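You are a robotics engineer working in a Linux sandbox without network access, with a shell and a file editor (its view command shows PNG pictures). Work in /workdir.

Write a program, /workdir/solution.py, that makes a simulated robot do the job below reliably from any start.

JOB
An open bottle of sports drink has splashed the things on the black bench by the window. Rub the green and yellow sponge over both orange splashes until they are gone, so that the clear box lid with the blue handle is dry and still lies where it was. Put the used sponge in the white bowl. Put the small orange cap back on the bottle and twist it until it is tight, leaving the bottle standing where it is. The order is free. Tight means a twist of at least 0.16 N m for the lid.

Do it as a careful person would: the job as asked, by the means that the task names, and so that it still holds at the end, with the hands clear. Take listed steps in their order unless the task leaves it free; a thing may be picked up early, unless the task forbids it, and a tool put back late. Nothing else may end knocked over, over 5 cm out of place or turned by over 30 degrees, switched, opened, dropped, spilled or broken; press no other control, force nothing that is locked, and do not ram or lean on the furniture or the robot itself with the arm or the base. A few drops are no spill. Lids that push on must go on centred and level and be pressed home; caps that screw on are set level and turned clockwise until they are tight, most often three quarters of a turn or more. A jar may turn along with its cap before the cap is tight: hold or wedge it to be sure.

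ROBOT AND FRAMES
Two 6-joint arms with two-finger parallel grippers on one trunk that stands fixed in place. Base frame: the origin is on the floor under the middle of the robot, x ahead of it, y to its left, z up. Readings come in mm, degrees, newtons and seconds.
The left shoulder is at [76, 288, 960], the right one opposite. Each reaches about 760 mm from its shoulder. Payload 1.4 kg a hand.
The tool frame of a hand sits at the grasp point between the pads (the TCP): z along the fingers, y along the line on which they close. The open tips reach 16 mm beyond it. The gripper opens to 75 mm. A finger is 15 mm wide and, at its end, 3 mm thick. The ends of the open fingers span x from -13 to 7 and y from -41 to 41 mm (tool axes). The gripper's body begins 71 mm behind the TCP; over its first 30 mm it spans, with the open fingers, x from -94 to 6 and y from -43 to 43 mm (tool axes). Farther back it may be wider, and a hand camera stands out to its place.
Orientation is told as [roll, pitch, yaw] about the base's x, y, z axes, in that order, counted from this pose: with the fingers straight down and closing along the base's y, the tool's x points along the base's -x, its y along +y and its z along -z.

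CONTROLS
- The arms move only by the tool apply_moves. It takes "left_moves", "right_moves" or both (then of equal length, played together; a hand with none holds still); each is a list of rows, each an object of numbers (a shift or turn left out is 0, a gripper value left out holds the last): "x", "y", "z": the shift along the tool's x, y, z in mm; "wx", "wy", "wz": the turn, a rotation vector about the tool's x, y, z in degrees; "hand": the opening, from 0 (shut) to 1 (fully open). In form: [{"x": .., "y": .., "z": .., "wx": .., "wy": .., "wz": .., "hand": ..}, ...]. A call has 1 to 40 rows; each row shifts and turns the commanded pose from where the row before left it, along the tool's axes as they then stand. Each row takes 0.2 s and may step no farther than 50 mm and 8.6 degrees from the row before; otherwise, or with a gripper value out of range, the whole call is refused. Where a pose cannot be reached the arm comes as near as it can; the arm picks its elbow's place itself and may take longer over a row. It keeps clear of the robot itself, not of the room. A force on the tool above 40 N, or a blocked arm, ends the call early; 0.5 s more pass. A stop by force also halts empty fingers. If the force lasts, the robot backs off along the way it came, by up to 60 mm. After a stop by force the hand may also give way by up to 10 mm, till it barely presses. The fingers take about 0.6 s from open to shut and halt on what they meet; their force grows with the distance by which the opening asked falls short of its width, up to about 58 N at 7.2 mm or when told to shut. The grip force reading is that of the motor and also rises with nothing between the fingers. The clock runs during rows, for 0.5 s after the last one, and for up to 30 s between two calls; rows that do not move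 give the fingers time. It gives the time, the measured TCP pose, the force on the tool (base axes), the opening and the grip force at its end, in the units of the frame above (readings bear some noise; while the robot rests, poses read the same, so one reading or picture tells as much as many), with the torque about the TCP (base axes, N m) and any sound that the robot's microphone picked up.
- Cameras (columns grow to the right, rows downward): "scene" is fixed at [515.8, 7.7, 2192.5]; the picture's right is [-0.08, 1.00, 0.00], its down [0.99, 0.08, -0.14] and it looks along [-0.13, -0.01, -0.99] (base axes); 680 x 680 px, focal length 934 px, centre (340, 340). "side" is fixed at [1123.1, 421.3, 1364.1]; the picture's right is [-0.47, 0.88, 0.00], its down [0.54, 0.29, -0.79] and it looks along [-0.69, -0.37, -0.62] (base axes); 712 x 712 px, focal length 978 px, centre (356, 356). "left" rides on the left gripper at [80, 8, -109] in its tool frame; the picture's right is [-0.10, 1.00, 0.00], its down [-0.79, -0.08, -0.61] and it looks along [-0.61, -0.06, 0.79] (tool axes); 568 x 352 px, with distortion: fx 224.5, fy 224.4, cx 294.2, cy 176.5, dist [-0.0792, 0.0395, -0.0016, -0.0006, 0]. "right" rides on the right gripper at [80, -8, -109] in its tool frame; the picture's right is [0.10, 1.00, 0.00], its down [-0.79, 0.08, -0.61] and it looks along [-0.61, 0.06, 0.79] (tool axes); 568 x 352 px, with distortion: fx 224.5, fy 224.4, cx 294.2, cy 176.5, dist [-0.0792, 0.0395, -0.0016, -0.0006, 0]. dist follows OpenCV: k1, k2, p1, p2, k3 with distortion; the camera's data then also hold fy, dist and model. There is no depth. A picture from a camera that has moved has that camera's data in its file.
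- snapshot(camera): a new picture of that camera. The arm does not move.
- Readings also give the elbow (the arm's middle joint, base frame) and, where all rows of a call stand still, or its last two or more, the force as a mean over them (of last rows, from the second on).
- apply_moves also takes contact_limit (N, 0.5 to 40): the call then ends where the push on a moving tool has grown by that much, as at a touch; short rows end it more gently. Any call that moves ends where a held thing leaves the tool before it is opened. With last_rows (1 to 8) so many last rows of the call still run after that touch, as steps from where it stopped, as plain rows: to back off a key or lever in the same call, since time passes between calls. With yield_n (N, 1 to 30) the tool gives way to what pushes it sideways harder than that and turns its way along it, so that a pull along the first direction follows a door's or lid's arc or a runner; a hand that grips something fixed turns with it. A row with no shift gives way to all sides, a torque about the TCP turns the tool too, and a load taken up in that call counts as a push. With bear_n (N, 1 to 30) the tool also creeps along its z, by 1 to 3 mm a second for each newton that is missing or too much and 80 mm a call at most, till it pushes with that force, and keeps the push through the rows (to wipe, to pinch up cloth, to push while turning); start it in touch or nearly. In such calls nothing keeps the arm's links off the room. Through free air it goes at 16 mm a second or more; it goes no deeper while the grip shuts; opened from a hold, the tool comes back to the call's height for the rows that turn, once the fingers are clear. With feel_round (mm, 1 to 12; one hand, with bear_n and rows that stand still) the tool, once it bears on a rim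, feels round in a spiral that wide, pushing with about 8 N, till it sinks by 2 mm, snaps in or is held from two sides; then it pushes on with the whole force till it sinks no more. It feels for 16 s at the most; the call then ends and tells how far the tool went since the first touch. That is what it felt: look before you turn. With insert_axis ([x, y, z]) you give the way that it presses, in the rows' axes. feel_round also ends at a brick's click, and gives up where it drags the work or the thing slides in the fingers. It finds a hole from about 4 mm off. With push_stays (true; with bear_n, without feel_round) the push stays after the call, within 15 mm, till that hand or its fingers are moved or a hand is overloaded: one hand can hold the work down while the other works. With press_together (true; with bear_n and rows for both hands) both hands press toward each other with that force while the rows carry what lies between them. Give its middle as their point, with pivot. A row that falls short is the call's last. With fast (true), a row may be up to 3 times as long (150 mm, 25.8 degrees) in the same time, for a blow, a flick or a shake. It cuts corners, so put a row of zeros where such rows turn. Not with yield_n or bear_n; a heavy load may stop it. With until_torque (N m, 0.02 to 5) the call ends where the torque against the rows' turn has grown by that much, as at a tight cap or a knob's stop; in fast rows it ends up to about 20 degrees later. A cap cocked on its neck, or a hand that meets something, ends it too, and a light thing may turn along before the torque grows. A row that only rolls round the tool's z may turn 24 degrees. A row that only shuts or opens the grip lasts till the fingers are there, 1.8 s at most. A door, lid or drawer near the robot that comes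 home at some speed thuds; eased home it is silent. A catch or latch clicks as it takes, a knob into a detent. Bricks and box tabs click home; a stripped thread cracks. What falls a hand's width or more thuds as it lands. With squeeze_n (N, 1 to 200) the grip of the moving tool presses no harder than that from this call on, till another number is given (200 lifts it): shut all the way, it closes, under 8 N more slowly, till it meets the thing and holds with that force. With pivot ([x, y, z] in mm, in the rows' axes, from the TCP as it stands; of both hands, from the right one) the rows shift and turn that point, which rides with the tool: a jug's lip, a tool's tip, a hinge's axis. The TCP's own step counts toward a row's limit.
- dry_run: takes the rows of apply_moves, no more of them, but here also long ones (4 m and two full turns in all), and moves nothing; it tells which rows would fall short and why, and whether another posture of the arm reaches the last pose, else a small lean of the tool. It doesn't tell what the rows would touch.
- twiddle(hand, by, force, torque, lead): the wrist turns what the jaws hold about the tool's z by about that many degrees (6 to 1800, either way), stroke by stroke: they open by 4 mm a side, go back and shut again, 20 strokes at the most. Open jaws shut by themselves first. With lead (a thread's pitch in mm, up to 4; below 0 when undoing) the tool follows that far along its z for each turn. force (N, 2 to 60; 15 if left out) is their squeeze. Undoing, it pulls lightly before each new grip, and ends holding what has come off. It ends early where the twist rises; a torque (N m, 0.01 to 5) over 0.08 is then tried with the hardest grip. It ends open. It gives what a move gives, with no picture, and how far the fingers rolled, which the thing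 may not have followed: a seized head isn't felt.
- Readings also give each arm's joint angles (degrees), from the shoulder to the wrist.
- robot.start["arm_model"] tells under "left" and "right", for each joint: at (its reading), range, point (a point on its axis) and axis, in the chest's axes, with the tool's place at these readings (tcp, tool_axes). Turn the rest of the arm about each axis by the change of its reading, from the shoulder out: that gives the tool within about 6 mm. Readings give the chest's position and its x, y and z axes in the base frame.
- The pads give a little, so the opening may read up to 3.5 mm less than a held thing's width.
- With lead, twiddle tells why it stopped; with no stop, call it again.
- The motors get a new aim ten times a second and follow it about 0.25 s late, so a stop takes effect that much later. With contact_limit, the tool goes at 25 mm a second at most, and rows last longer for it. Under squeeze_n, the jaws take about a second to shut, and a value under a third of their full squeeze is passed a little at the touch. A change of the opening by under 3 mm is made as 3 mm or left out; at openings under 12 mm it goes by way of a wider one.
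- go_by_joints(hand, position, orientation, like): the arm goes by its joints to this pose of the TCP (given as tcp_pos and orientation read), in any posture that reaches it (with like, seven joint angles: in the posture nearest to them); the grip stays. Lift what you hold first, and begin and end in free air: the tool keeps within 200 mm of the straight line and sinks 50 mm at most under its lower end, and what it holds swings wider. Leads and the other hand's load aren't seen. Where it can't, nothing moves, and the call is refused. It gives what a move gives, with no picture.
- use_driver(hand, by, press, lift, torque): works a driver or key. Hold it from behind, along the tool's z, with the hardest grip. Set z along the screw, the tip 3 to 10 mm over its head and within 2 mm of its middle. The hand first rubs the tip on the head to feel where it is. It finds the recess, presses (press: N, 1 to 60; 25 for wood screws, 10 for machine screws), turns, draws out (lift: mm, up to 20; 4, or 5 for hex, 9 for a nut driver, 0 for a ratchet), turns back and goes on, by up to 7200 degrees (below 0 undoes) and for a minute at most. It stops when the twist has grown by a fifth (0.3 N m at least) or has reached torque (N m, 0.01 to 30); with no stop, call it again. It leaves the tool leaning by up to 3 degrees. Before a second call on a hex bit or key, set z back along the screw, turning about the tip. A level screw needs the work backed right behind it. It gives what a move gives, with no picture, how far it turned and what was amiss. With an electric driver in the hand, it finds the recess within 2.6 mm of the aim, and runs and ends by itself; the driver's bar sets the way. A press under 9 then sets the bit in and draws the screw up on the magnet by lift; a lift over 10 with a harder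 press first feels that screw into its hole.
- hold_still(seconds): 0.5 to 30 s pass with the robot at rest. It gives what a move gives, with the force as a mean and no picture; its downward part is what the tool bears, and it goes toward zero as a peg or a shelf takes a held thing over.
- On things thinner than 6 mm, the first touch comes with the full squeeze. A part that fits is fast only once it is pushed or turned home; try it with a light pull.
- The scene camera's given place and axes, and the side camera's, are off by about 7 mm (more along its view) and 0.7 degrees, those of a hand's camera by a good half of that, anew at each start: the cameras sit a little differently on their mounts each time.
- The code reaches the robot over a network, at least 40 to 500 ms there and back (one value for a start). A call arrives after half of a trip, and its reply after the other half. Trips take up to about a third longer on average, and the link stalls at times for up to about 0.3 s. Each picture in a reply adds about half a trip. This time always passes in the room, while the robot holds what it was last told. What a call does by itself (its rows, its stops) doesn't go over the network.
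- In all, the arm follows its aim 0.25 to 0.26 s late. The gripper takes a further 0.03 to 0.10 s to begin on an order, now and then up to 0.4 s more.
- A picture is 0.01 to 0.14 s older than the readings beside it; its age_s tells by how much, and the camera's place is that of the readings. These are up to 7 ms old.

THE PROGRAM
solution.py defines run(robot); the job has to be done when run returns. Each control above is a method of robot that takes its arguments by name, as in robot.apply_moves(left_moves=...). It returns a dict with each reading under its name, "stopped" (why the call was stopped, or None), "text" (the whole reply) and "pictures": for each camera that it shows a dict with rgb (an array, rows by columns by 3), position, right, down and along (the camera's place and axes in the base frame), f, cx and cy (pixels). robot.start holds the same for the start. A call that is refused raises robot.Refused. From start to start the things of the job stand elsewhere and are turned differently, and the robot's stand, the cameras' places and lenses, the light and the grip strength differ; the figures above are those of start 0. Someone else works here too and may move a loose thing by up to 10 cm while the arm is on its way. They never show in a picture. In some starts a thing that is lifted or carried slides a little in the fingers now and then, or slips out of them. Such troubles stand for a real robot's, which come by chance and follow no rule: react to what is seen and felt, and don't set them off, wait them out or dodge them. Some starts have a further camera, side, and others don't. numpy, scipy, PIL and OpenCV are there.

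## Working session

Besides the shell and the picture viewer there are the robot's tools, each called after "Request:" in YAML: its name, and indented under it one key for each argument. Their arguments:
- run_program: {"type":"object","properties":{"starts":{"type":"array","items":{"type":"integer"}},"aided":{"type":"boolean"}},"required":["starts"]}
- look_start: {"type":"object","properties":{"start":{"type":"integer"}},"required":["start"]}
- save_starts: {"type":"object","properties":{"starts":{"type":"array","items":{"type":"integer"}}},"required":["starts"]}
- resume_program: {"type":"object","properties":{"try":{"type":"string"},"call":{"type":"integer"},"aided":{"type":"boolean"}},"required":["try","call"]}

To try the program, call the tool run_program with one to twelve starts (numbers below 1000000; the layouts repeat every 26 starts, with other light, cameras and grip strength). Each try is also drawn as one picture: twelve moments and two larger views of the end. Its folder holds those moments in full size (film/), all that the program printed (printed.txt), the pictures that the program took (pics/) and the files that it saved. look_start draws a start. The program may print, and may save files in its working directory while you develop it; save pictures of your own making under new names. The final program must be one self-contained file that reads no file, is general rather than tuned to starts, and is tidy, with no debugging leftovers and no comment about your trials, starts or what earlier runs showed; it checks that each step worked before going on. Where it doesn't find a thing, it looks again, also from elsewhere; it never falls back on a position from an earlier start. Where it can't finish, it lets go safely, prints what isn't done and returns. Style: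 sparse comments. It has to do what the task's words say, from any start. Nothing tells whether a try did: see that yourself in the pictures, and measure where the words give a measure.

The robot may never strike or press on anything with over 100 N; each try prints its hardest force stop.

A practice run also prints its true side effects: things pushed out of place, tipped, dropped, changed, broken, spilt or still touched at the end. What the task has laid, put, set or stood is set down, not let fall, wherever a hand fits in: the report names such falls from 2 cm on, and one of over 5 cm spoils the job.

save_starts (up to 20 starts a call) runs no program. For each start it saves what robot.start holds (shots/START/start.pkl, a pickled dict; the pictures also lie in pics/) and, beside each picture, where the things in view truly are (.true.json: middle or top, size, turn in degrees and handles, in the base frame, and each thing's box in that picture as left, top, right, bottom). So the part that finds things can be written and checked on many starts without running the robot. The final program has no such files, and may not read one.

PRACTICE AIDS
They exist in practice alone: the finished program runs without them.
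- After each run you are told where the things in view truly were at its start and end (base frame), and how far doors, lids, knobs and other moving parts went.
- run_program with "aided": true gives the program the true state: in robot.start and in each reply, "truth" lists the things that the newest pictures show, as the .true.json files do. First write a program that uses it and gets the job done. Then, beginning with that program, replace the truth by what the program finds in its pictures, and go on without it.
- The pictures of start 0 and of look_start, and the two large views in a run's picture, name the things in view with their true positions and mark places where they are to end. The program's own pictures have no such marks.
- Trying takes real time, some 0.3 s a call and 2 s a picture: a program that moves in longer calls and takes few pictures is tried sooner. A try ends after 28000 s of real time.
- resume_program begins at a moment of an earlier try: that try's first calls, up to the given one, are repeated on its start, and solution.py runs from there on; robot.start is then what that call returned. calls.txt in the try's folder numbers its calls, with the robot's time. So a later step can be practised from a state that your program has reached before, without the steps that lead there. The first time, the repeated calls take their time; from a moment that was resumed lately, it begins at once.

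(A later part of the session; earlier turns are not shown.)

```bash
cd /workdir; cat src/g_cap.py src/h_wipe.py
```

```text
SEAT_DEPTH, OFF_CENTRE, HOOK_TIP = 6.5, 8.0, 11.0
PRESS, TIGHT, WRIST_DRAG, TORQUE_NOISE = 30.0, 0.16, 0.08, 0.05
WRIST_ABOVE_CAP, NEARLY_HOME = 17.0, 230.0
CAPPED = [("orange", turned((16, RING_HEIGHT - 1), (CAP_RADIUS, 215.3), (CAP_RADIUS - 1.2, 216.5)), 48)]


class Capper:
    """Puts the cap on with the right hand. Offsets are the cap's mouth from the neck's top: outward, left, up."""

    def __init__(self, hand):
        self.hand, self.arm = hand, hand.arm
        self.neck = self.turn = self.drag = None
        self.on_neck = self.level = False
        self.total = self.tightness = 0.0

    def best_grasp(self, cap, tilts, things=None):
        """The merit, yaw and tilt of the best way to reach a cap on the bench; merit is below 0 if there is none."""
        things, options = things or self.hand.things("cap"), [(-1, 0, 0)]
        for tilt in tilts:
            for yaw in range(-120, 121, 10):
                T = straddle(cap, yaw, tilt)
                if Posture("right", T).reachable(508) and self.arm.reaches(T):
                    gap = room_above("right", T, OPENING["cap"], things)
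                    if gap > 3:
                        blind = hidden(apply(T, self.arm.mount[:3, 3]), apply(cap, circle(16, 3, 6)), things).mean()
                        merit = 30 + min(gap, 25) - 0.5 * abs(tilt - 15) - 0.02 * abs(yaw) - 12 * blind
                        options.append((merit, yaw, tilt))
        return max(options)

    def fetch(self):
        """Take the cap; a hand that has to lean far for it sees the neck badly, so it first brings it nearer."""
        hand = self.hand
        for again in (False, True):
            cap = hand.where("cap")
            if self.best_grasp(cap, range(0, 51, 5))[0] < 0:
                hand.make_room("cap", lambda things: self.best_grasp(cap, range(0, 51, 10), things)[0])
            merit, yaw, tilt = self.best_grasp(hand.where("cap"), range(0, 21, 5))
            if merit < 0:
                merit, yaw, tilt = self.best_grasp(hand.where("cap"), range(25, 51, 5))
            P('grasp', merit, yaw, tilt)
            if merit < 0:
                raise Trouble("no room for the hand at the cap")
            hand.pick("cap", yaw, tilt)
            if tilt <= 20 or again:
                return
            merit, spot = max(((self.best_grasp(spot, (15, 20))[0], spot) for spot in islice(hand.free_spots(), 60)),
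                              key=lambda option: option[0], default=(-1, None))
            P('relay', merit, None if spot is None else spot[:2, 3])
            if merit < 36:
                return
            hand.put_on_bench(spot)
            hand.look_around("cap")

    def aim(self, offset, turn=None, tip=0.0):
        """The tool's pose for an offset, with the cap turned and its outer side tipped down."""
        turn = self.turn if turn is None else turn
        return self.neck @ pose(offset, rot([0, tip, 0]) @ rot([0, 0, turn])) @ inverse(self.hand.grip)

    @property
    def offset(self):
        return (inverse(self.neck) @ self.arm.T @ self.hand.grip)[:3, 3]

    def set_neck(self, bottle):
        top = apply(bottle, BOTTLE_HEIGHT * UP)
        self.neck = pose(top, rot([0, 0, bearing("right", top)]))

    def turn_range(self):
        turns = [turn for turn in range(-120, 121, 5) if self.arm.reaches(self.aim([0, 0, 0], turn), roll=108)]
        if len(turns) < 12:
            raise Trouble("the bottle is out of reach")
        return min(turns), max(turns)

    def sight(self, height=None):
        """Find the held cap and the bottle's ring in one picture; height is the cap's, where a touch tells it."""
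        self.hand.check_hold()
        view = self.hand.picture(1, hide_held=False)
        eye, expected = view.T[:3, 3], view.tool @ self.hand.grip
        cap = match(view, PARTS["cap"], expected, flat(3))
        askew = match(view, PARTS["cap"], expected, np.array([8, 8, 0, 3, 3, 0.0]))
        pivot = twist_between(expected, askew.T)[:3] @ view.tool[:3, 1]
        if cap.quality < 0.6 and askew.quality > 0.8 and abs(pivot) > 11:
            raise Trouble("the cap has turned in the fingers")
        ray = unit(cap.T[:3, 3] - eye)
        away = (expected[:3, 3] - eye) @ ray if height is None else (self.neck[2, 3] + height - eye[2]) / ray[2]
        view.hide(apply(cap.T, PARTS["cap"][0][1]), 1)
        guesses = [self.neck[:3, 3], eye + away * ray]
        ring = max((match(view, PARTS["bottle"], pose([x, y, self.neck[2, 3] - BOTTLE_HEIGHT]), flat(4))
                    for x, y, _ in guesses), key=lambda sight: sight.good)
        P('   sight', round(cap.quality, 2), round(pivot, 1), ring.good, np.round(eye + away * ray - expected[:3, 3], 1), np.round((ring.T - self.neck)[:2, 3], 1))
        if max(cap.quality, askew.quality - 0.2) < 0.5 or ring.good < 10:
            return False
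        self.hand.grip[:3, 3] = apply(inverse(view.tool), eye + away * ray)
        self.neck[:2, 3] = ring.T[:2, 3]
        return True

    def bear(self, outward, push, tip=0.0):
        """Lean on what is under the cap."""
        T = self.aim([outward, 0, self.offset[2] - 1], tip=tip)
        self.arm.follow([self.arm.as_read(T)] * 3, force=-push * UP, point=self.hand.grip[:3, 3])
        P('   bear', np.round(self.offset, 1))

    def lift(self):
        self.arm.move(self.aim(self.offset * [1, 1, 0] + 9 * UP), step=2)

    def find_neck(self, turns):
        for turn in turns:
            self.turn = turn
            if np.linalg.norm(self.offset[:2]) > 30:
                self.arm.travel(self.aim([0, 0, 35]))
            else:
                self.arm.move(self.aim([0, 0, 35]))
            self.hand.confirm("bottle")
            self.set_neck(self.hand.where("bottle"))

    def touch_rim(self):
        """Rest the cap on the rim, too far out to sink over it; the height tells how far away the neck is."""
        self.arm.move(self.aim([OFF_CENTRE, 0, 10]), step=6)
        self.sight()
        self.arm.move(self.aim([OFF_CENTRE, 0, 1]), step=2)
        self.arm.feel_down(self.aim([OFF_CENTRE, 0, 0]), point=self.hand.grip[:3, 3])
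        P('RIM', np.round(self.offset, 1))
        ray = self.neck[:3, 3] - apply(self.arm.T, self.arm.mount[:3, 3])
        self.neck[:3, 3] += ray * self.offset[2] / ray[2]
        self.lift()

    def hook(self):
        """Bring the tipped cap in aslant, so that its low side catches the neck, and lay it level."""
        start = [9, 0, 9.5]
        self.arm.move(self.aim(start, tip=HOOK_TIP), step=3)
        self.sight()
        for _ in range(4):
            if abs(self.offset[1]) < 0.5:
                break
            self.arm.move(self.aim(start, tip=HOOK_TIP), step=3)
        P('   start', np.round(self.offset, 1))
        self.arm.follow([self.arm.as_read(self.aim([d, 0, d + 0.5], tip=HOOK_TIP)) for d in np.arange(8, -4.1, -1)])
        P('   hooked', np.round(self.offset, 1))
        for outward, push, share in ((-2, 2.5, 1), (-1.5, 2.5, 0.6), (-1, 3, 0.3), (0, 3, 0), (0, 5, 0)):
            self.bear(outward, push, HOOK_TIP * share)

    def seated(self):
        sunk = abs(self.offset[2] + SEAT_DEPTH) < 2.7
        return sunk and (not self.sight(-SEAT_DEPTH) or np.linalg.norm(self.offset[:2]) < 3)

    def seat(self):
        self.set_neck(self.hand.where("bottle"))
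        last = min(self.turn_range()[1] - 5, 85)
        self.find_neck([0, last / 2, last])
        for _ in range(4):
            self.touch_rim()
            self.hook()
            P('SEAT', _, np.round(self.offset, 1))
            if self.seated():
                P('SEATED', np.round(self.offset, 1))
                self.hand.held, self.on_neck, self.total, self.tightness = None, True, 0.0, 0.0
                return
            self.lift()
        raise Trouble("the cap does not go over the neck")

    def twist(self, angles, push):
        """Turn clockwise about the cap's axis, bearing on it with this force; returns the torque read."""
        T = self.arm.T
        centre = apply(T, self.hand.grip[:3, 3])
        poses = [pose(centre, rot([0, 0, -angle])) @ pose(-centre) @ T for angle in angles]
        self.arm.follow([self.arm.as_read(T) for T in poses], force=push, point=self.hand.grip[:3, 3], afresh=True)
        if -push[2] >= PRESS and self.arm.force[2] < 10 or np.linalg.norm(self.offset[:2]) > 30:
            raise Trouble("the push on the cap has given way")
        return self.arm.torque[2]

    @property
    def turned_to(self):
        return heading(inverse(self.neck) @ self.arm.T @ self.hand.grip)

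    def stroke(self):
        """Turn as far as the wrist goes or till the cap resists; the push keeps the bottle from turning along.
        The last strokes are short, and push a little outward, as the stretched arm tends to drag the bottle in.
        Returns the twist if the cap resisted from the first."""
        start, end = self.total + self.turned_to, max(self.turn_range()[0] + 15, -75)
        push, most = -PRESS * UP, 30
        if self.total > NEARLY_HOME:
            slant = np.interp(np.linalg.norm((self.neck[:3, 3] - ARM_ROOT["right"])[:2]), (300, 440), (0.03, 0.075))
            push, most = 1.1 * PRESS * (slant * self.neck[:3, 0] - UP), 4
        self.twist([0] * 4, push)
        idle = np.mean([self.twist([0] * 2, push) for _ in range(2)])
        drag, felt = idle + WRIST_DRAG if self.drag is None else self.drag, []
        while self.turned_to > end and len(felt) < most:
            felt.append(self.twist([4, 8], push))
            self.total = start - self.turned_to
            usual = np.median(([max(drag, idle + WRIST_DRAG)] * 8 + felt)[-11:-3])
            at_once = len(felt) == 2 and np.mean(felt) > drag + TIGHT + TORQUE_NOISE
            if at_once or len(felt) > 2 and np.mean(felt[-3:]) > usual + 0.085:
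                break
        P('TORQUES', round(idle, 2), round(drag, 2), np.round(felt, 2).tolist())
        if len(felt) > 7:
            self.drag = np.mean(felt[:5])
        for share in (0.5, 0.25, 0.1, 0):
            self.twist([0] * 2, share * push)
        self.let_go()
        return np.mean(sorted(felt)[-2:]) - drag if 1 < len(felt) < 5 else 0.0

    def let_go(self):
        self.arm.grip(48)
        self.arm.move(shifted(self.arm.T, 25 * UP), step=8)

    def find_cap(self):
        """Centre on the cap where it sits on the neck; returns whether it sits level."""
        view = self.hand.picture(1)
        guesses = self.neck[:3, 3] - BOTTLE_HEIGHT * UP + np.vstack([np.zeros(3), circle(12, 0, 6)])
        cap = max((match(view, CAPPED, pose(guess), flat(5), WIDE) for guess in guesses), key=lambda sight: sight.good)
        top = apply(cap.T, turned((5, 216), (10, 216)))[None]
        tone = np.median(view.sample(view.colour["orange"] / (view.colour["grey"] + 30), top))
        P('recentre', round(cap.quality, 2), np.round((cap.T - self.neck)[:2, 3], 1), round(tone, 2))
        if tone < 0.25:
            self.on_neck = False
            raise Trouble("the cap is not on the bottle")
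        if cap.quality > 0.4:
            self.neck[:2, 3] = cap.T[:2, 3]
        P('LEVEL', round(match(view, CAPPED, cap.T, np.array([0, 0, 0, 5, 5, 5.0])).quality, 2))
        return match(view, CAPPED, cap.T, np.array([0, 0, 0, 5, 5, 5.0])).quality > 0.72

    def regrip(self):
        """Take the cap on the neck with the wrist right above it, where the push is steadiest."""
        self.hand.grip = inverse(straddle(np.eye(4), 0, WRIST_ABOVE_CAP))
        self.turn = min(self.turn_range()[1] - 5, 85)
        turns = np.linspace(self.turned_to, self.turn, 30)
        self.arm.follow([self.arm.as_read(self.aim([0, 0, 20], turn)) for turn in turns])
        self.level = False
        for height in (12, -SEAT_DEPTH):
            self.arm.move(self.aim([0, 0, height]), step=6)
            self.level |= self.find_cap()
        self.arm.settle(self.aim([0, 0, -SEAT_DEPTH]))
        self.arm.grip(20, squeeze_n=CAP_SQUEEZE)
        if not self.hand.holds("cap"):
            raise Trouble("the fingers missed the cap")

    def screw(self):
        """Stroke by stroke till the cap is tight; a twist that is only just enough is given a second time.
        A cocked cap resists as well, so the twist counts only on a level one."""
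        self.arm.relax()
        if self.arm.T[2, 2] > -np.cos(np.radians(28)):
            self.let_go()
            self.regrip()
        for _ in range(8):
            before, twist = self.tightness, self.stroke()
            P('STROKE', round(self.total), round(twist, 2))
            if self.level and self.total > 180:
                self.tightness = max(before, twist)
            if before > TIGHT or self.tightness > TIGHT + TORQUE_NOISE:
                self.find_cap()
                return
            self.regrip()
        raise Trouble("the cap does not come tight")

    def work(self):
        hand = self.hand
        if self.on_neck:
            self.regrip()
        else:
            if hand.held:
                hand.look_around("bottle")
                hand.put_on_bench()
            hand.look_around("cap", "bottle")
            self.fetch()
            self.seat()
        self.screw()


LID_GRID = np.stack(np.meshgrid(np.arange(-86.0, 87, 2), np.arange(-148.0, 149, 2), [LID_HEIGHT]), -1)[:, :, 0]
LID_ENDS = (abs(LID_GRID[..., 1]) > 66) & (abs(LID_GRID[..., :2]).sum(-1) < 220)
STROKE, OVERLAP, LANE_RANGE = 55.0, 6.0, (100.0, 125.0)
RUB = np.array([-1.5, 0.0, -3.0])


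def grown(mask, cells):
    return cv2.dilate(mask.astype(np.uint8), np.ones((2 * cells + 1,) * 2, np.uint8)) > 0


def well_inside(view, lid):
    """Which points of the lid's grid lie some pixels short of its far rim, behind which the floor shows."""
    ray = LID_GRID - apply(inverse(lid), view.T[:3, 3])
    slip = 7 / view.f * (ray ** 2).sum(-1, keepdims=True) / abs(ray[..., 2:])
    return (abs(LID_GRID[..., :2] + slip * unit(ray[..., :2])) < [106, 168]).all(-1)


def splashes(view, lid):
    """How orange the points of the lid's grid are, and which of them are in view and free of glare."""
    points = apply(lid, LID_GRID)
    rgb = cv2.GaussianBlur(view.sample(view.rgb, points), (0, 0), 0.8)
    seen = view.sees(points) & well_inside(view, lid)
    if not (seen & LID_ENDS).any():
        return 0.0, seen & LID_ENDS
    grey, warmth = rgb.mean(-1), -np.diff(rgb)
    usual = np.median(grey[seen & LID_ENDS])
    tone = (warmth - np.percentile(warmth[seen & LID_ENDS], 30, axis=0)).min(-1) / (usual + 30)
    seen = LID_ENDS & ~grown(~seen | (grey > 2 * usual), 2)
    P('   tone', view.name, np.round(np.percentile(tone[seen], [90, 99, 99.9, 100]), 2) if seen.any() else '', seen.mean().round(2), usual.round())
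    return tone * seen, seen


def lanes_over(wet):
    """Where along the lid the sponge has to cross it to cover the wet points and miss the handle."""
    lanes = []
    for sign in (-1, 1):
        y = sign * LID_GRID[wet][:, 1]
        y, half = y[y > 0], SPONGE_SIZE[1] / 2 - OVERLAP
        if len(y):
            ends = [y.min() + half, y.max() - half] if np.ptp(y) > 2 * half else [(y.min() + y.max()) / 2]
            lanes += list(sign * np.clip(ends, *LANE_RANGE))
    return lanes


class Wiper:
    """Wipes the lid with the left hand and brings the sponge to the bowl, if need be by way of the right hand."""

    def __init__(self, left, right):
        self.left, self.right = left, right
        self.hand, self.wet, self.wiped = left, np.zeros(LID_GRID.shape[:2], bool), False
        self.rounds, self.swapped = 0, False

    @staticmethod
    def grasps(hand, sponge, things):
        """Ways to take the sponge, the best first: its pose in the tool, and what Hand.pick needs."""
        options = []
        for higher in (0, 8):
            for yaw, tilt, along in product(heading(sponge) + np.array([0, 180]), range(0, 46, 5), (0, -12)):
                frame = pose(sponge[:3, 3], rot([0, 0, yaw]))
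                T = straddle(frame @ pose([along, 0, 0]), yaw, tilt, TIP_HEIGHT["sponge"] + higher)
                lowest = T if higher or hand.perched("sponge", sponge) else shifted(T, -8 * UP)
                gap = room_above(hand.side, lowest, FULL_OPENING, things) if hand.arm.reaches(lowest, 505) else 0
                if gap > 2:
                    merit = min(gap, 15) - 0.3 * abs(tilt - 15) + 0.3 * along
                    options.append((merit, inverse(T) @ frame, (yaw, tilt, along, higher)))
            if options:
                break
        return [option[1:] for option in sorted(options, key=lambda option: -option[0])]

    def into_bowl(self, hand, grip, stretch=505.0):
        """The sponge's pose in the bowl's frame that this hand reaches best, or None."""
        bowl, things = self.hand.where("bowl"), self.hand.things("sponge")
        toward = bearing(hand.side, bowl[:3, 3])
        for short in (0, 6, 12):
            for swing in sorted(range(-90, 91, 15), key=abs):
                spot = pose(bowl[:3, 3], rot([0, 0, toward])) @ pose([-short, 0, 6 + short / 2], rot([0, 0, swing]))
                T = spot @ inverse(grip)
                if hand.arm.reaches(T, stretch) and room_above(hand.side, T, FULL_OPENING, things) > 2:
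                    return inverse(bowl) @ spot

    def on_lid(self, x, y, height=0.0):
        """The sponge's pose across the lid, x counted away from the robot."""
        lid = self.left.where("lid")
        across = rot([0, 0, wrap(heading(lid), 180)])
        return pose(apply(lid, [0, y, LID_HEIGHT + height]) + across @ [x, 0, 0], across)

    def can_wipe(self, grip):
        return all(self.left.arm.reaches(self.on_lid(x, y) @ inverse(grip))
                   for x in (-STROKE, STROKE - 10) for y in lanes_over(self.wet))

    def inspect(self):
        """Note which points of the lid are wet. Where it was wet, a faint tint counts, and so does being hidden."""
        hand = self.left
        views = hand.picture(8), hand.picture_from_above()
        seen = set.union(*[hand.observe(view, ["lid"]) for view in views])
        fits = [match(view, PARTS["lid"], hand.where("lid"), flat(2)) for view in views]
        P('   lid fits', [round(fit.quality, 2) for fit in fits])
        if not seen and max(fit.quality for fit in fits) < 0.25:
            raise Trouble("the lid is not where it was")
        (near, in_near), (far, in_far) = [splashes(fit.view, fit.T) for fit in fits]
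        tone, unseen = np.maximum(near, far) * LID_ENDS, self.wet & ~in_near & ~in_far
        self.wet = (tone > 0.2) | (tone > 0.07) & grown(self.wet, 2) | unseen & (unseen.sum() > 25)
        P('WET', self.wet.sum(), unseen.sum(), np.round(lanes_over(self.wet)))

    def stroke(self, lane):
        """Draw the sponge across the lid toward the robot; pushed away, the soft arm would dig in."""
        hand, arm = self.left, self.left.arm

        def at(x, height=0.0):
            return self.on_lid(x, lane, height) @ inverse(hand.grip)

        start = next((x for x in np.arange(STROKE, 0, -5) if arm.reaches(at(x), 503)), None)
        if start is None:
            raise Trouble("the lid is out of reach")
        arm.move(at(start, 25))
        hand.confirm()
        arm.move(at(start, 4), step=6)
        arm.feel_down(at(start), point=hand.grip[:3, 3], steps=14)
        height = arm.T[2, 3] - at(start)[2, 3]
        arm.follow([arm.as_read(at(x, height)) for x in np.arange(start - 5, -STROKE - 1, -5)],
                   force=RUB, point=hand.grip[:3, 3])
        P('  stroke', lane, start, round(height, 1), np.round((inverse(self.on_lid(0, lane)) @ arm.T @ hand.grip)[:3, 3], 1))
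        arm.move(shifted(arm.T, 28 * UP), step=8)

    def wipe(self):
        """Rub while it helps, each lane twice for the sake of a film too thin to show."""
        for count in range(4):
            before, far_end = self.wet.sum(), -np.sign(lanes_over(self.wet)[0])
            self.left.carry(self.on_lid(-25, (20, 50)[count % 2] * far_end, 35))
            self.inspect()
            if not self.wet.any() or count and self.wet.sum() > before / 3:
                break
            for lane in lanes_over(self.wet) * 2:
                self.stroke(lane)
        self.rounds += 1
        self.wiped = not self.wet.any() or self.rounds == 3

    def pass_over(self, *takers):
        """Set the sponge on the bench where one of these hands has a choice of grasps that suit."""
        for choice in (4, 1):
            for taker in takers:
                for spot in self.hand.free_spots():
                    grasps = self.grasps(taker, spot, self.hand.things())
                    if sum(self.suits(taker, grip) for grip, _ in grasps) >= choice:
                        P('PASS', taker.side, spot[:2, 3], heading(spot))
                        self.hand.put_on_bench(spot)
                        return self.change_to(taker)
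        raise Trouble("no room to pass the sponge on")

    def change_to(self, hand):
        if hand is not self.hand:
            self.hand.go_to(*REST)
            self.hand.survey.places.pop("sponge", None)
        self.hand = hand
        hand.look_around("sponge", "bowl")

    def suits(self, hand, grip):
        if hand is self.left and not self.wiped:
            return self.can_wipe(grip)
        return not self.wiped or self.into_bowl(hand, grip) is not None

    def fetch(self):
        hand = self.hand
        grasps = self.grasps(hand, hand.where("sponge"), hand.things("sponge"))
        if not grasps:
            other, sponge = self.right if hand is self.left else self.left, hand.where("sponge")
            if self.grasps(other, sponge, hand.things("sponge")) and not self.swapped:
                self.swapped = True
                self.change_to(other)
            else:
                hand.make_room("sponge", lambda things: len(self.grasps(hand, sponge, things)))
            raise Trouble("no room for the hand at the sponge")
        suited = [(grip, way) for grip, way in grasps if self.suits(hand, grip)] or grasps
        way = next((way for stretch in (493, 505) for grip, way in suited
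                    if self.into_bowl(hand, grip, stretch) is not None), suited[0][1])
        P('grasp', hand.side, np.round(way), len(grasps), len(suited))
        hand.pick("sponge", *way)

    def lay_in_bowl(self, inside):
        """Afterwards the bowl's middle has to look greener than its wall."""
        hand = self.hand
        hand.carry(shifted(hand.where("bowl") @ inside, 60 * UP))
        hand.confirm("bowl")
        hand.set_down(hand.where("bowl") @ inside)
        view, bowl = hand.picture(), hand.where("bowl")
        tone = view.rgb @ np.float32([-0.5, 1, -0.5]) / (view.colour["grey"] + 30)
        middle, wall = [np.median(view.sample(tone, apply(bowl, points)[None]))
                        for points in (turned((10, 38), (20, 38)), circle(75, 42))]
        P('IN BOWL', round(middle, 2), round(wall, 2))
        if middle < wall + 0.05:
            raise Trouble("the sponge is not in the bowl")

    def work(self):
        self.hand.look_around("bowl", *[] if self.hand.held else ["sponge"], *[] if self.wiped else ["lid"])
        for outlook in OUTLOOKS:
            if not self.wiped and not self.wet.any():
                self.left.go_to(*outlook)
                self.inspect()
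        self.wiped = self.wiped or not self.wet.any()
        for _ in range(6):
            hand, other = self.hand, self.right if self.hand is self.left else self.left
            if not hand.held:
                self.fetch()
            if not self.wiped and hand is self.left and self.can_wipe(hand.grip):
                self.wipe()
            inside = self.into_bowl(hand, hand.grip) if self.wiped else None
            if inside is not None:
                return self.lay_in_bowl(inside)
            self.pass_over(*[hand, other] if self.wiped else [self.left])
        raise Trouble("the sponge does not get to the bowl")
```

```bash
cd /workdir; cat src/f_see.py
```

```text
BENCH_ZONE = (260, 700, -480, 480)
PERIOD = {"sponge": 180.0, "lid": 360.0}
BODY = {"cap": PARTS["cap"][0][1], "sponge": slab(96, 64, 6, -4, 34)}
OPENING = {"cap": 55.0, "sponge": FULL_OPENING}
TIP_HEIGHT = {"cap": 2.0, "sponge": 10.0}
FOOT = {"cap": 16.0, "sponge": 45.0, "bottle": 32.0, "bowl": 46.0, "lid": 106.0}
CAP_SQUEEZE = 40.0
SPONGE_SQUEEZE, SPONGE_PINCH = 7.0, 32.0  # pinched much thinner, foam squirts out of the fingers

# Place, yaw and tilt for the left hand; the right one's are mirrored.
REST = (330, 330, 850), 0, 0
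OUTLOOKS = [((400, 150, 800), 0, -20), ((400, 150, 800), -70, 0), ((400, 150, 800), 50, 0), ((420, 230, 770), 0, 10),
            ((450, 350, 790), 20, -5), ((390, 10, 780), -20, 5), ((490, 170, 780), 0, 5)]
SHOVE = 30.0


class Hand:
    """An arm with its camera and its own survey of the bench: finds, picks and sets down things."""

    def __init__(self, robot, side):
        self.robot, self.side, self.survey = robot, side, Survey(side)
        self.arm = Arm(robot, side, self.survey)
        self.held = self.grip = None
        self.calibrated = self.shoved = False

    def where(self, name):
        if name not in self.survey.places:
            raise Trouble(f"the {name} is not to be seen")
        return self.survey.places[name].T

    def things(self, *but):
        return {name: place.T for name, place in self.survey.places.items() if name not in but}

    def perched(self, name, T):
        """Whether a thing seen at T lies on the lid or in the bowl."""
        under = {other: place for other, place in self.things().items() if other in ("lid", "bowl")}
        return name in BODY and gap_between(np.array([[T[0, 3], T[1, 3], BENCH]]), under) < FOOT[name] / 2

    def go_to(self, position, yaw, tilt, **options):
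        sign = 1 if self.side == "left" else -1
        self.arm.travel(pose(np.multiply(position, [1, sign, 1]), lean(yaw * sign, tilt)), **options)

    def picture(self, margin=3, hide_held=True):
        view = self.arm.look()
        for sign in (-1, 1):
            view.hide(apply(view.tool, finger_hull(sign, view.opening)), margin)
        if self.held and hide_held:
            view.hide(apply(view.tool @ self.grip, BODY[self.held]), 2)
        return view

    def measure_fingers(self):
        view = self.arm.look()
        parts = [("dark", finger_end(sign, view.opening), 40) for sign in (-1, 1)]

        def tips(rim):
            own = apply(inverse(view.tool), rim)
            return (own[:, 2] > 4) & (own[:, 0] > -6)

        sight = match(view, parts, view.tool, np.array([0, 0, 0, 4, 4, 4]), (8, 6, 4, 2.5, 2, 1.5), tips)
        P('fingers', self.side, view.opening, sight.quality, sight.good)
        if sight.quality > 0.6:
            self.survey.add_sight(sight, None)
            self.survey.solve()

    def find(self, view, name, tolerance):
        """The best sight of a thing in the view, and whether it is where it was."""
        place = self.survey.places.get(name)
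        if place is not None:
            sight = match(view, PARTS[name], place.T, np.array([1, 1, 3, 3, 3, 3.0]))
            P('    pred', name, round(sight.quality, 2), sight.good, sight.visible, np.round(twist_between(place.T, sight.T), 1))
            if sight.quality > 0.6 and tolerance < 30:
                return sight, True
        best = None
        for score, guess in candidates(view, name, BENCH_ZONE, 2):
            sight = match(view, PARTS[name], guess, np.array([2, 2, 8, 10, 10, 10.0]))
            stayed = place is not None and np.linalg.norm((guess - place.T)[:2, 3]) < tolerance
            merit = score * sight.quality + 0.15 * stayed
            P('    cand', name, round(score, 2), round(sight.quality, 2), np.round(guess[:2, 3]), stayed)
            if merit > 0.5 and (best is None or merit > best[0]):
                best = merit, sight, stayed
        return best[1:] if best else (None, False)

    def observe(self, view, names=PARTS):
        """Add what the view shows to the survey, and return the names of the things seen."""
        earlier = {sight.view for sight in self.survey.sights if sight.view.name == view.name and sight.place}
        practised = len(earlier) >= (1 if view.name == "scene" else 3)
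        seen = set()
        for name in [name for name in names if name != self.held]:
            sight, stayed = self.find(view, name, 15 if practised else 80)
            if sight is None:
                continue
            if not stayed:
                P('  NEW PLACE', name, np.round(sight.T[:3, 3]))
                self.survey.places[name] = Place(sight.T, self.perched(name, sight.T))
            turn = heading(sight.T) - heading(self.where(name))
            if name in PERIOD:
                turn -= wrap(turn, PERIOD[name])
            sight.points = sight.points @ rot([0, 0, turn]).T
            self.survey.add_sight(sight, self.survey.places[name])
            seen.add(name)
        self.survey.solve()
        return seen

    def look(self, *names):
        return self.observe(self.picture(), names or PARTS)

    def picture_from_above(self):
        view = View("scene", self.robot.snapshot(camera="scene")["pictures"]["scene"])
        self.survey.add_view(view)
        centres, radii = arm_spheres(self.side, self.arm.T, self.arm.opening)
        for part in (slice(None, -7), slice(-7, None)):
            view.hide((centres[part, None] + radii[part, None, None] * circle(1, 0, 8)).reshape(-1, 3), 2)
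        if self.held:
            view.hide(apply(self.arm.T @ self.grip, BODY[self.held]))
        return view

    def calibrate(self):
        """Pictures of the fingers and of the things from several sides tell the arm's and the camera's errors."""
        self.go_to((430, 250, 830), 0, 25)
        for opening in (FULL_OPENING, 30):
            self.arm.grip(opening)
            self.measure_fingers()
        self.arm.grip(FULL_OPENING)
        for outlook in OUTLOOKS[:4]:
            self.go_to(*outlook)
            self.look()
        self.calibrated = True

    def look_around(self, *needed):
        """Look the bench over, and from one place after another while a needed thing is missing."""
        if not self.calibrated:
            self.calibrate()
        seen = self.look() | self.observe(self.picture_from_above())
        for outlook in OUTLOOKS:
            if seen.issuperset(needed):
                return
            self.go_to(*outlook)
            seen |= self.look() | self.observe(self.picture_from_above())
        for name in set(needed) - seen:
            self.survey.places.pop(name, None)

    def confirm(self, *needed):
        """Make sure that nothing has been moved, and that the needed things are in sight."""
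        before = self.things()
        self.check_hold()
        view = self.picture()
        seen = self.observe(view, before)
        if not seen.issuperset(needed):
            seen |= self.observe(self.picture_from_above(), before)
            seen |= {name for name in needed if match(view, PARTS[name], self.where(name), flat(3)).quality > 0.35}
        moved = any(np.linalg.norm((self.where(name) - T)[:2, 3]) > 20 for name, T in before.items())
        if moved or not seen.issuperset(needed):
            raise Trouble("things are not where they were")

    def pick(self, name, yaw, tilt, along=0.0, higher=0.0):
        """If they can, the fingertips first touch the bench: the camera's height then tells the thing's distance."""
        def facing(thing):
            turn = yaw + (wrap(heading(thing) - yaw, PERIOD[name]) if name in PERIOD else 0)
            return pose(thing[:3, 3], rot([0, 0, turn]))

        def goal(thing, clear=2.0):
            return straddle(facing(thing) @ pose([along, 0, 0]), heading(facing(thing)), tilt, clear)

        arm, clear = self.arm, TIP_HEIGHT[name] + higher
        arm.travel(goal(self.where(name), clear + 100), opening=OPENING[name])
        self.confirm()
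        arm.move(goal(self.where(name), clear + 48))
        self.confirm(name)
        thing, on_bench = self.where(name), not higher and not self.survey.places[name].perched
        arm.descend([goal(thing, clear + 36), goal(thing, clear + 26), goal(thing, 2 if on_bench else clear + 4)])
        if on_bench:
            arm.feel_down(goal(thing))
            view = self.picture()
            thing = shifted(thing, (apply(view.tool, finger_end(1, 0))[:, 2].min() - BENCH) * UP)
            sight = match(view, PARTS[name], thing, flat(8) if name == "cap" else np.array([4, 4, 4, 8, 8, 4]), WIDE,
                          lambda rim: ~hidden(view.T[:3, 3], rim, self.things(name, "lid")))
            P('  pick', round(sight.quality, 2), np.round(twist_between(self.where(name), sight.T), 1))
            seen_edge_on = name == "sponge" and tilt > 30
            if sight.quality < (0.4 if name == "cap" else 0.25) and not seen_edge_on:
                raise Trouble(f"the {name} is not where it was")
            thing = sight.T if name == "cap" else thing
        arm.move(goal(thing, clear + 1), step=3)
        arm.settle(goal(thing, clear))
        if name == "cap":
            arm.grip(0, squeeze_n=CAP_SQUEEZE)
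            view = self.picture(1)
            self.grip = inverse(view.tool) @ facing(match(view, PARTS[name], thing, flat(3.2)).T)
        else:
            self.grip = inverse(arm.T) @ facing(thing)
            self.grip[1, 3] = 0
            arm.grip(SPONGE_PINCH, squeeze_n=SPONGE_SQUEEZE)
        P('  grip', np.round((self.grip - inverse(goal(thing, clear)) @ thing)[:3, 3], 1), arm.opening)
        self.held = name
        del self.survey.places[name]
        arm.move(shifted(arm.T, 20 * UP), step=8)
        self.check_hold()

    def holds(self, name):
        return 27 < self.arm.opening < 34 if name == "cap" else self.arm.squeeze > 1.5

    def check_hold(self):
        name = self.held
        if name and not self.holds(name):
            self.held = None
            raise Trouble(f"the {name} is not in the fingers")

    def carry(self, spot):
        """Bring the held thing to a pose by the lowest way that is clear."""
        arm, goal, things = self.arm, spot @ inverse(self.grip), self.things()
        start = arm.T

        def clear(T):
            return (arm.reaches(T, 508, 115) and clearance(self.side, T, arm.opening, things) > 10
                    and gap_between(apply(T @ self.grip, BODY[self.held][::3]), things) > 8)

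        for rise in range(0, 150, 15):
            height = max(start[2, 3], goal[2, 3]) + rise
            ends = [shifted(T, (height - T[2, 3]) * UP) for T in (start, goal)]
            if all(clear(T) for T in line(*ends, 25, 10)):
                for T in ends:
                    arm.move(T)
                    self.check_hold()
                return arm.move(goal)
        arm.travel(goal)

    def set_down(self, spot):
        """From above the spot, lower the held thing till it rests, let go and rise."""
        arm, T = self.arm, spot @ inverse(self.grip)
        self.check_hold()
        arm.move(shifted(T, 4 * UP), step=5)
        arm.feel_down(T, point=self.grip[:3, 3], steps=14)
        name, self.held = self.held, None
        arm.follow([arm.reading] * 2, afresh=True)
        arm.grip(OPENING[name])
        arm.move(shifted(arm.T, 55 * UP), step=8)

    def bounds(self, name):
        """Between these corners a thing stands no nearer the bench's edges than the others do."""
        if not self.things():
            raise Trouble("the bench is not to be seen")
        feet = np.vstack([apply(T, circle(FOOT[other], 0, 12))[:, :2] for other, T in self.things().items()])
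        return feet.min(0) + FOOT[name], feet.max(0) - FOOT[name]

    def free_spots(self):
        """Clear places on the bench to set the held thing down."""
        things, body, options = self.things(), BODY[self.held][::3], []
        low, high = self.bounds(self.held)
        for x in np.arange(low[0], high[0], 20):
            for y in np.arange(low[1], high[1], 20):
                for swing in (0, -30, 30, -60, 60):
                    spot = pose([x, y, BENCH], rot([0, 0, bearing(self.side, np.array([x, y])) + swing]))
                    gap = gap_between(apply(spot, body), things)
                    if gap > 15:
                        way = np.linalg.norm((spot - self.arm.T)[:2, 3])
                        options.append((min(gap, 35) - 0.05 * (way + abs(swing)), spot))
        for _, spot in sorted(options, key=lambda option: -option[0]):
            T = spot @ inverse(self.grip)
            if self.arm.reaches(T) and room_above(self.side, T, OPENING[self.held], things) > 8:
                yield spot

    def put_on_bench(self, spot=None):
        spot = next(self.free_spots(), None) if spot is None else spot
        if spot is None:
            raise Trouble(f"no room to set the {self.held} down")
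        self.carry(shifted(spot, 25 * UP))
        self.confirm()
        self.set_down(spot)

    def shove_path(self, way):
        """The tool's poses before and after it has pushed the bowl along by its rim, or None."""
        bowl, others = self.where("bowl"), self.things("bowl")
        rim = bowl[:3, 3] - BOWL_RADIUS * way + (BOWL_HEIGHT - 4) * UP
        for swing, tilt in product((0, -45, 45, -90, 90), range(0, 41, 10)):
            start = pose(rim, lean(bearing(self.side, rim) + swing, tilt))
            while room_above(self.side, start, 0, {"bowl": bowl}) < 8 and np.linalg.norm(start[:3, 3] - rim) < 40:
                start = shifted(start, -2 * way)
            ends = start, shifted(start, (SHOVE + 8) * way)
            if np.linalg.norm(start[:3, 3] - rim) < 40 and all(
                    self.arm.reaches(T) and room_above(self.side, T, 0, others) > 8 for T in ends):
                return ends

    def make_room(self, name, merit):
        """Nudge the bowl, just once, to where merit(things) rates the grasp at a thing best."""
        bowl, (low, high), options = self.where("bowl"), self.bounds("bowl"), []
        for way in circle(1, 0, 18):
            moved = shifted(bowl, SHOVE * way)
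            if (np.all(low - 10 < moved[:2, 3]) and np.all(moved[:2, 3] < high + 10)
                    and gap_between(apply(moved, PARTS["bowl"][0][1]), self.things("bowl")) > 5):
                options.append((merit({**self.things(name), "bowl": moved}), way))
        paths = (self.shove_path(way) for rating, way in sorted(options, key=lambda option: -option[0]) if rating > 0)
        path = None if self.shoved else next(filter(None, paths), None)
        if path is None:
            raise Trouble(f"no room for the hand at the {name}")
        start, end = path
        P('SHOVE', np.round(start[:3, 3]), np.round(end[:3, 3]), [(round(r), w[:2].round(1)) for r, w in options])
        self.arm.travel(shifted(start, 50 * UP), opening=0)
        self.confirm()
        self.arm.move(start, step=8)
        self.shoved = True
        del self.survey.places["bowl"]
        self.arm.move(end, step=4)
        self.arm.move(start, step=8)
        self.go_to(*OUTLOOKS[0], opening=FULL_OPENING)
        self.look_around(name, "bowl")

    def recover(self):
        """After trouble: keep what is still held, else open the fingers, and rise clear of the work."""
        arm = self.arm
        arm.note(self.robot.hold_still(seconds=0.5))
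        arm.relax()
        self.survey.places = {name: Place(place.T, place.perched) for name, place in self.survey.places.items()}
        if not (self.held and self.holds(self.held)):
            self.held = None
            arm.grip(max(arm.opening, OPENING["cap"]) if arm.opening < 38 else FULL_OPENING)
        if arm.T[2, 3] < CRUISE:
            arm.move(shifted(arm.T, 40 * UP), step=8)
```

```bash
cd /workdir; cat src/b_vis.py src/c_map.py
```

```text
def circle(radius, z, n=48):
    a = (np.arange(n) + 0.5) * 2 * np.pi / n
    return np.c_[radius * np.cos(a), radius * np.sin(a), np.full(n, float(z))]


def turned(*profile):
    return np.vstack([circle(radius, z) for radius, z in profile])


def slab(length, width, corner, *heights):
    c = turned(*[(corner, z) for z in heights])
    return c + np.sign(c) * [length / 2 - corner, width / 2 - corner, 0]


def finger_end(sign, opening):
    corners = np.array([[4.3, 0, 15.8], [4.3, 2.6, 15.8], [-8, 0, 15.8], [-8, 2.6, 15.8],
                        [4.6, 0, 2], [4.6, 6.0, 2], [-12, 0, 2], [-12, 6.0, 2]])
    return (corners + [0, opening / 2, 0]) * [1, sign, 1]


def finger_hull(sign, opening):
    corners = np.array([[6, 0, -71], [6, 28, -71], [-80, 0, -71], [-80, 28, -71]])
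    return np.vstack([finger_end(sign, opening), (corners + [0, opening / 2, 0]) * [1, sign, 1]])


CAP_HEIGHT, CAP_RADIUS = 13.0, 15.7
RING_HEIGHT, BOTTLE_HEIGHT, BOTTLE_RADIUS = 200.0, 213.0, 32.0
SPONGE_SIZE = np.array([90.0, 60.0, 32.0])
BOWL_RADIUS, BOWL_HEIGHT = 84.0, 46.0
LID_HEIGHT = 13.0

# For each thing: the convex parts whose outlines show, as (colour, points, samples).
PARTS = {
    "bowl": [("white", turned((BOWL_RADIUS, BOWL_HEIGHT), (76, 30), (66, 15), (46, 0)), 60)],
    "sponge": [("green", slab(90, 60, 6, 26, 32), 48)],
    "cap": [("orange", turned((CAP_RADIUS, 0.9), (CAP_RADIUS, 10.9), (CAP_RADIUS - 1.2, 12.1)), 40)],
    "bottle": [("orange", turned((16, RING_HEIGHT - 1.5), (16, RING_HEIGHT + 1.5)), 40)],
    "lid": [("blue", slab(55, 110, 1, 15, 21) + [3, 0, 0], 40), ("grey", slab(212, 336, 34, 0, 10), 60)],
}
TURNS = {"sponge": np.arange(0, 180, 10), "lid": np.arange(0, 360, 10)}


def stencil(name, x, y):
    """How the thing looks from above: (height, colour, picture)."""
    r = np.hypot(x, y)
    if name == "bowl":
        return BOWL_HEIGHT, "white", r < BOWL_RADIUS
    if name == "sponge":
        return SPONGE_SIZE[2], "green", (abs(x) < 45) & (abs(y) < 30)
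    if name == "cap":
        return CAP_HEIGHT / 2, "orange", r < CAP_RADIUS
    if name == "bottle":
        return RING_HEIGHT, "orange", np.exp(-((r - 14.8) / 2.2) ** 2)
    return 20.0, "blue", (abs(x - 3) < 27.5) & (abs(y) < 55) & ((x > 16) | (abs(y) > 41))


STENCIL_SIZE = {"bowl": (100, 4.0), "sponge": (66, 3.0), "cap": (27, 1.5), "bottle": (23, 1.0), "lid": (72, 3.0)}


class View:
    """A picture; T is the camera's pose, and for a hand camera `reading` is the tool's as read."""

    def __init__(self, name, picture, reading=None, opening=None):
        self.name, self.reading, self.opening = name, reading, opening
        self.rgb = np.asarray(picture["rgb"], np.float32)
        self.size = np.array(self.rgb.shape[1::-1])
        u, _, vt = np.linalg.svd(np.array([picture["right"], picture["down"], picture["along"]], float).T)
        self.given = self.T = pose(picture["position"], u @ vt)
        self.f = float(picture["f"])
        self.K = np.array([[self.f, 0, picture["cx"] - 0.5], [0, picture.get("fy", self.f), picture["cy"] - 0.5],
                           [0, 0, 1]])
        self.dist = np.array(picture.get("dist", np.zeros(5)), float)
        self.clear = np.ones(self.rgb.shape[:2], np.uint8)
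        r, g, b = cv2.GaussianBlur(self.rgb, (0, 0), 0.6).transpose(2, 0, 1)
        self.colour = {"white": np.minimum(np.minimum(r, g), b), "green": np.minimum(g - r, g - b), "blue": b - r,
                       "orange": r - g, "grey": (r + g + b) / 3, "dark": -r}

    def project(self, points):
        C = apply(inverse(self.T), points)
        depth = np.maximum(C[..., 2], 1e-3)
        x, y = C[..., 0] / depth, C[..., 1] / depth
        r = np.minimum(x * x + y * y, 6.0)
        k1, k2, p1, p2, k3 = self.dist
        gain = 1 + r * (k1 + r * (k2 + r * k3))
        xy = np.stack([x * gain + 2 * p1 * x * y + p2 * (r + 2 * x * x),
                       y * gain + p1 * (r + 2 * y * y) + 2 * p2 * x * y], -1)
        return np.clip(xy * np.diag(self.K)[:2] + self.K[:2, 2], -1e4, 1e4)

    def rays(self, pixels):
        """Directions in the camera's own axes."""
        xy = cv2.undistortPointsIter(np.asarray(pixels, float).reshape(-1, 1, 2), self.K, self.dist, None, None,
                                     (3, 30, 1e-6)).reshape(-1, 2)
        return unit(np.c_[xy, np.ones(len(xy))])

    def sees(self, points):
        uv = self.project(points)
        return map_coordinates(self.clear, [uv[..., 1], uv[..., 0]], order=0) > 0

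    def hide(self, points, margin=3):
        """Mark the pixels behind a convex body as blocked."""
        rim = self.outline(points, 60)[0]
        if len(rim):
            blocked = np.zeros_like(self.clear)
            cv2.fillPoly(blocked, [np.round(self.project(rim)).astype(np.int32)], 1)
            self.clear &= 1 - cv2.dilate(blocked, np.ones((2 * margin + 1,) * 2, np.uint8))

    def sample(self, image, points):
        uv = self.project(points).astype(np.float32)
        return cv2.remap(image, uv[..., 0], uv[..., 1], cv2.INTER_LINEAR)

    def outline(self, points, count):
        """Points spread along the silhouette of a convex body, and its outward normals in the picture."""
        C = apply(inverse(self.T), points)
        points, C = points[C[:, 2] > 10], C[C[:, 2] > 10]
        if len(points) < 4:
            return np.zeros((0, 3)), np.zeros((0, 2))
        xy = (C[:, :2] / C[:, 2:]).astype(np.float32)
        hull = cv2.convexHull(xy, returnPoints=False)[:, 0]
        hull = np.r_[hull, hull[0]]
        length = np.r_[0, np.cumsum(np.linalg.norm(np.diff(xy[hull], axis=0), axis=1))]
        at = (np.arange(count) + 0.5) / count * length[-1]
        k = np.searchsorted(length, at) - 1
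        a, b = points[hull[k]], points[hull[k + 1]]
        rim = a + ((at - length[k]) / (length[k + 1] - length[k]))[:, None] * (b - a)
        along = unit(self.project(rim + 0.01 * (b - a)) - self.project(rim))
        return rim, np.c_[along[:, 1], -along[:, 0]]

    def edges(self, colour, rim, normals, reach):
        """For each rim point the steepest fall of the colour near it, as a plane through the camera."""
        uv, steps = self.project(rim), np.arange(-reach - 2, reach + 2.01, 0.25)
        line = uv[:, None] + steps[None, :, None] * normals[:, None]
        where = [line[..., 1], line[..., 0]]
        visible = map_coordinates(self.clear, where, order=0).all(1)
        profile = map_coordinates(self.colour[colour], where, order=1, mode="nearest")
        fall = -4 * gaussian_filter1d(profile, 3, axis=1, order=1, mode="nearest")
        k, i = np.argmax(fall[:, 8:-8], 1) + 8, np.arange(len(uv))
        a, b, c = fall[i, k - 1], fall[i, k], fall[i, k + 1]
        typical = np.percentile(b[visible], 75) if visible.any() else 0
        found = visible & (b > max(2.0, 0.3 * typical)) & (b >= a) & (b >= c)
        edge = uv + (steps[k] + 0.125 * (a - c) / np.minimum(a - 2 * b + c, -1e-9))[:, None] * normals
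        edge[~found] = self.size / 2
        ray = self.rays(edge)
        plane = unit(np.cross(ray, self.rays(edge + normals[:, ::-1] * [-1, 1]) - ray))
        outward = self.rays(edge + normals) - ray
        return plane / ((plane * outward).sum(1, keepdims=True) + 1e-12), found, visible


class Sight:
    """Edges of one thing in one view: its own points, and the planes in which they were seen."""

    def __init__(self, view, parts, T, reach, keep=None):
        self.view, self.parts, self.keep = view, parts, keep
        points, planes, self.visible, self.total = [np.zeros((0, 3))], [np.zeros((0, 3))], 0, 0
        for colour, body, count in parts:
            rim, normals = view.outline(apply(T, body), count)
            if keep is not None and len(rim):
                wanted = keep(rim)
                rim, normals = rim[wanted], normals[wanted]
            self.total += len(rim)
            if len(rim):
                plane, found, visible = view.edges(colour, rim, normals, reach)
                points.append(apply(inverse(T), rim[found]))
                planes.append(plane[found])
                self.visible += visible.sum()
        self.points, self.planes = np.vstack(points), np.vstack(planes)

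    def misfit(self, T):
        """Pixels by which the outline at T lies outside the edges, and their slope for a twist of T."""
        points = apply(T, self.points)
        ray = points - self.view.T[:3, 3]
        slope = self.planes @ self.view.T[:3, :3].T / np.linalg.norm(ray, axis=1, keepdims=True)
        return (slope * ray).sum(1), np.c_[np.radians(np.cross(points - T[:3, 3], slope)), slope]


NARROW, WIDE = (6, 4, 2.5, 2, 1.5), (12, 8, 4, 2.5, 2, 1.5)


def flat(spread):
    """The spread of a thing that can only slide."""
    return np.array([0, 0, 0, spread, spread, 0.0])


def match(view, parts, T, spread, reaches=NARROW, keep=None):
    """Fit a thing's pose to its edges; spread is how far each part of the twist may be off."""
    twist, prior = np.zeros(6), np.diag(1 / np.maximum(spread, 1e-3) ** 2)
    for reach in reaches:
        sight = Sight(view, parts, nudged(T, twist), reach, keep)
        for _ in range(4):
            error, slope = sight.misfit(nudged(T, twist))
            weight = 1 / (1 + (error / max(0.5, reach / 3)) ** 2) / 0.7 ** 2
            twist = twist - np.linalg.solve(slope.T * weight @ slope + prior,
                                            slope.T @ (weight * error) + prior @ twist)
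    sight.T = nudged(T, twist)
    sight.good = int((abs(sight.misfit(sight.T)[0]) < 0.9).sum())
    sight.quality = sight.good / max(sight.visible, 0.4 * sight.total, 1)
    return sight


def candidates(view, name, zone, count=3):
    """Places where a thing's stencil matches the picture spread out at the thing's height."""
    half, step = STENCIL_SIZE[name]
    height, colour, _ = stencil(name, 0.0, 0.0)
    x0, x1, y0, y1 = zone
    X, Y = np.meshgrid(np.arange(x0 - half, x1 + half, step), np.arange(y0 - half, y1 + half, step), indexing="ij")
    grid = np.stack([X, Y, np.full_like(X, BENCH + height)], -1)
    tone = view.colour[colour] if colour == "white" else view.colour[colour] / (view.colour["grey"] + 30) * 150
    plan = view.sample(np.maximum(tone, 0) * view.clear, grid)
    offsets = np.arange(-int(half / step), int(half / step) + 1) * step
    x, y = np.meshgrid(offsets, offsets, indexing="ij")
    turns = TURNS.get(name, [0])
    scores = []
    for turn in turns:
        c, s = np.cos(np.radians(turn)), np.sin(np.radians(turn))
        shape = stencil(name, c * x + s * y, c * y - s * x)[2].astype(np.float32)
        shape -= shape.mean()
        contrast = cv2.matchTemplate(plan, shape, cv2.TM_CCORR) / (shape ** 2).sum()
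        likeness = np.maximum(cv2.matchTemplate(plan, shape, cv2.TM_CCOEFF_NORMED), 0)
        scores.append(likeness * np.clip(contrast / 25, 0, 1))
    score, best = np.max(scores, 0), np.argmax(scores, 0)
    found = []
    for _ in range(count):
        i, j = np.unravel_index(np.argmax(score), score.shape)
        if score[i, j] > 0.3:
            place = [X[i, j] - offsets[0], Y[i, j] - offsets[0], BENCH]
            found.append((float(score[i, j]), pose(place, rot([0, 0, turns[best[i, j]]]))))
        cv2.circle(score, (int(j), int(i)), int(half / step), 0, -1)
    return found


class Unknown:
    """Some numbers to be estimated, with the spread that they are expected to have about zero."""

    def __init__(self, spread):
        self.spread = np.array(spread, float)
        self.value = np.zeros(len(self.spread))


class Place(Unknown):
    """Where a thing stands for as long as nobody moves it; a perched one lies on another."""

    def __init__(self, T, perched=False):
        super().__init__([6, 6, 30, 100, 100, 10] if perched else [0.01, 0.01, 30, 100, 100, 0.4])
        self.perched, self.first = perched, pose([T[0, 3], T[1, 3], BENCH + 12 * perched], rot([0, 0, heading(T)]))

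    @property
    def T(self):
        return nudged(self.first, self.value)


class Survey:
    """Bundle adjustment of the things' places, one arm's joint errors and the cameras' mounts."""

    def __init__(self, side):
        self.side = side
        self.joints = Unknown([1.0, 1.5, 2.5, 3.5, 2.0, 3.0, 0.7, 0.7, 0.7])
        self.mounts = {side: Unknown([0.3, 0.3, 0.3, 3.5, 3.0, 4.0]), "scene": Unknown([0.5, 0.5, 0.5, 5, 5, 10])}
        self.places, self.sights, self.views = {}, [], []

    def error_slope(self, reading):
        """How the tool's true pose follows the joints' zero errors and their sag under the arm's weight."""
        posture = Posture(self.side, reading)
        J = posture.jacobian()
        out = np.cross(posture.axes[1], UP)
        overhang = (apply(reading, [-44, 0, -110]) - posture.points[1:4]) @ out
        return np.c_[J, J[:, 1:4] * (overhang - [400, 200, 0]) / 200]

    def true_pose(self, reading):
        return nudged(reading, self.error_slope(reading) @ self.joints.value)

    def add_view(self, view):
        if view.reading is None:
            view.slack = Unknown([0.01] * 6)
        else:
            view.slack = Unknown([0.15, 0.15, 0.15, 0.8, 0.8, 0.8])
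            view.slope = self.error_slope(view.reading)
        for old in self.views[:-2]:
            old.rgb = old.colour = old.clear = None
        self.views.append(view)
        self.aim(view)

    def aim(self, view):
        mount = self.mounts[view.name].value
        view.T = view.given @ pose(mount[3:], rot(mount[:3]))
        if view.reading is not None:
            view.tool = nudged(view.reading, view.slope @ self.joints.value + view.slack.value)
            view.T = view.tool @ inverse(view.reading) @ view.T

    def add_sight(self, sight, place):
        """place None stands for the fingers of the view's own hand."""
        sight.place, sight.blur = place, Unknown([0.3])
        self.sights.append(sight)

    def terms(self, sight):
        """A sight's misfit in pixels and its slope for each unknown."""
        view = sight.view
        T = view.tool if sight.place is None else sight.place.T
        error, slope = sight.misfit(T)

        def about(point):
            return np.c_[slope[:, :3] + np.radians(np.cross(T[:3, 3] - point, slope[:, 3:])), slope[:, 3:]]

        camera_axes = np.kron(np.eye(2), view.T[:3, :3])
        slopes = [(self.mounts[view.name], -about(view.T[:3, 3]) @ camera_axes),
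                  (sight.blur, np.ones((len(error), 1)))]
        if sight.place is not None:
            slopes.append((sight.place, slope))
            if view.reading is not None:
                by_tool = -about(view.tool[:3, 3])
                slopes += [(view.slack, by_tool), (self.joints, by_tool @ view.slope)]
        return error + sight.blur.value, slopes

    def solve(self, tolerances=(3, 1.5, 0.7, 0.7)):
        for tolerance in tolerances:
            terms = [self.terms(sight) for sight in self.sights]
            unknowns = list(dict.fromkeys(unknown for _, slopes in terms for unknown, _ in slopes))
            if not unknowns:
                return
            ends = np.cumsum([len(unknown.value) for unknown in unknowns])
            index = {unknown: np.arange(end - len(unknown.value), end) for unknown, end in zip(unknowns, ends)}
            prior = 1 / np.concatenate([unknown.spread for unknown in unknowns]) ** 2
            normal, pull = np.diag(prior), prior * np.concatenate([unknown.value for unknown in unknowns])
            for error, slopes in terms:
                at = np.concatenate([index[unknown] for unknown, _ in slopes])
                slope = np.hstack([part for _, part in slopes])
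                weight = 1 / (1 + (error / tolerance) ** 2) / 0.8 ** 2
                normal[np.ix_(at, at)] += slope.T * weight @ slope
                pull[at] += slope.T @ (weight * error)
            step = np.linalg.solve(normal, pull)
            for unknown in unknowns:
                unknown.value = unknown.value - step[index[unknown]]
            for view in self.views:
                self.aim(view)
```

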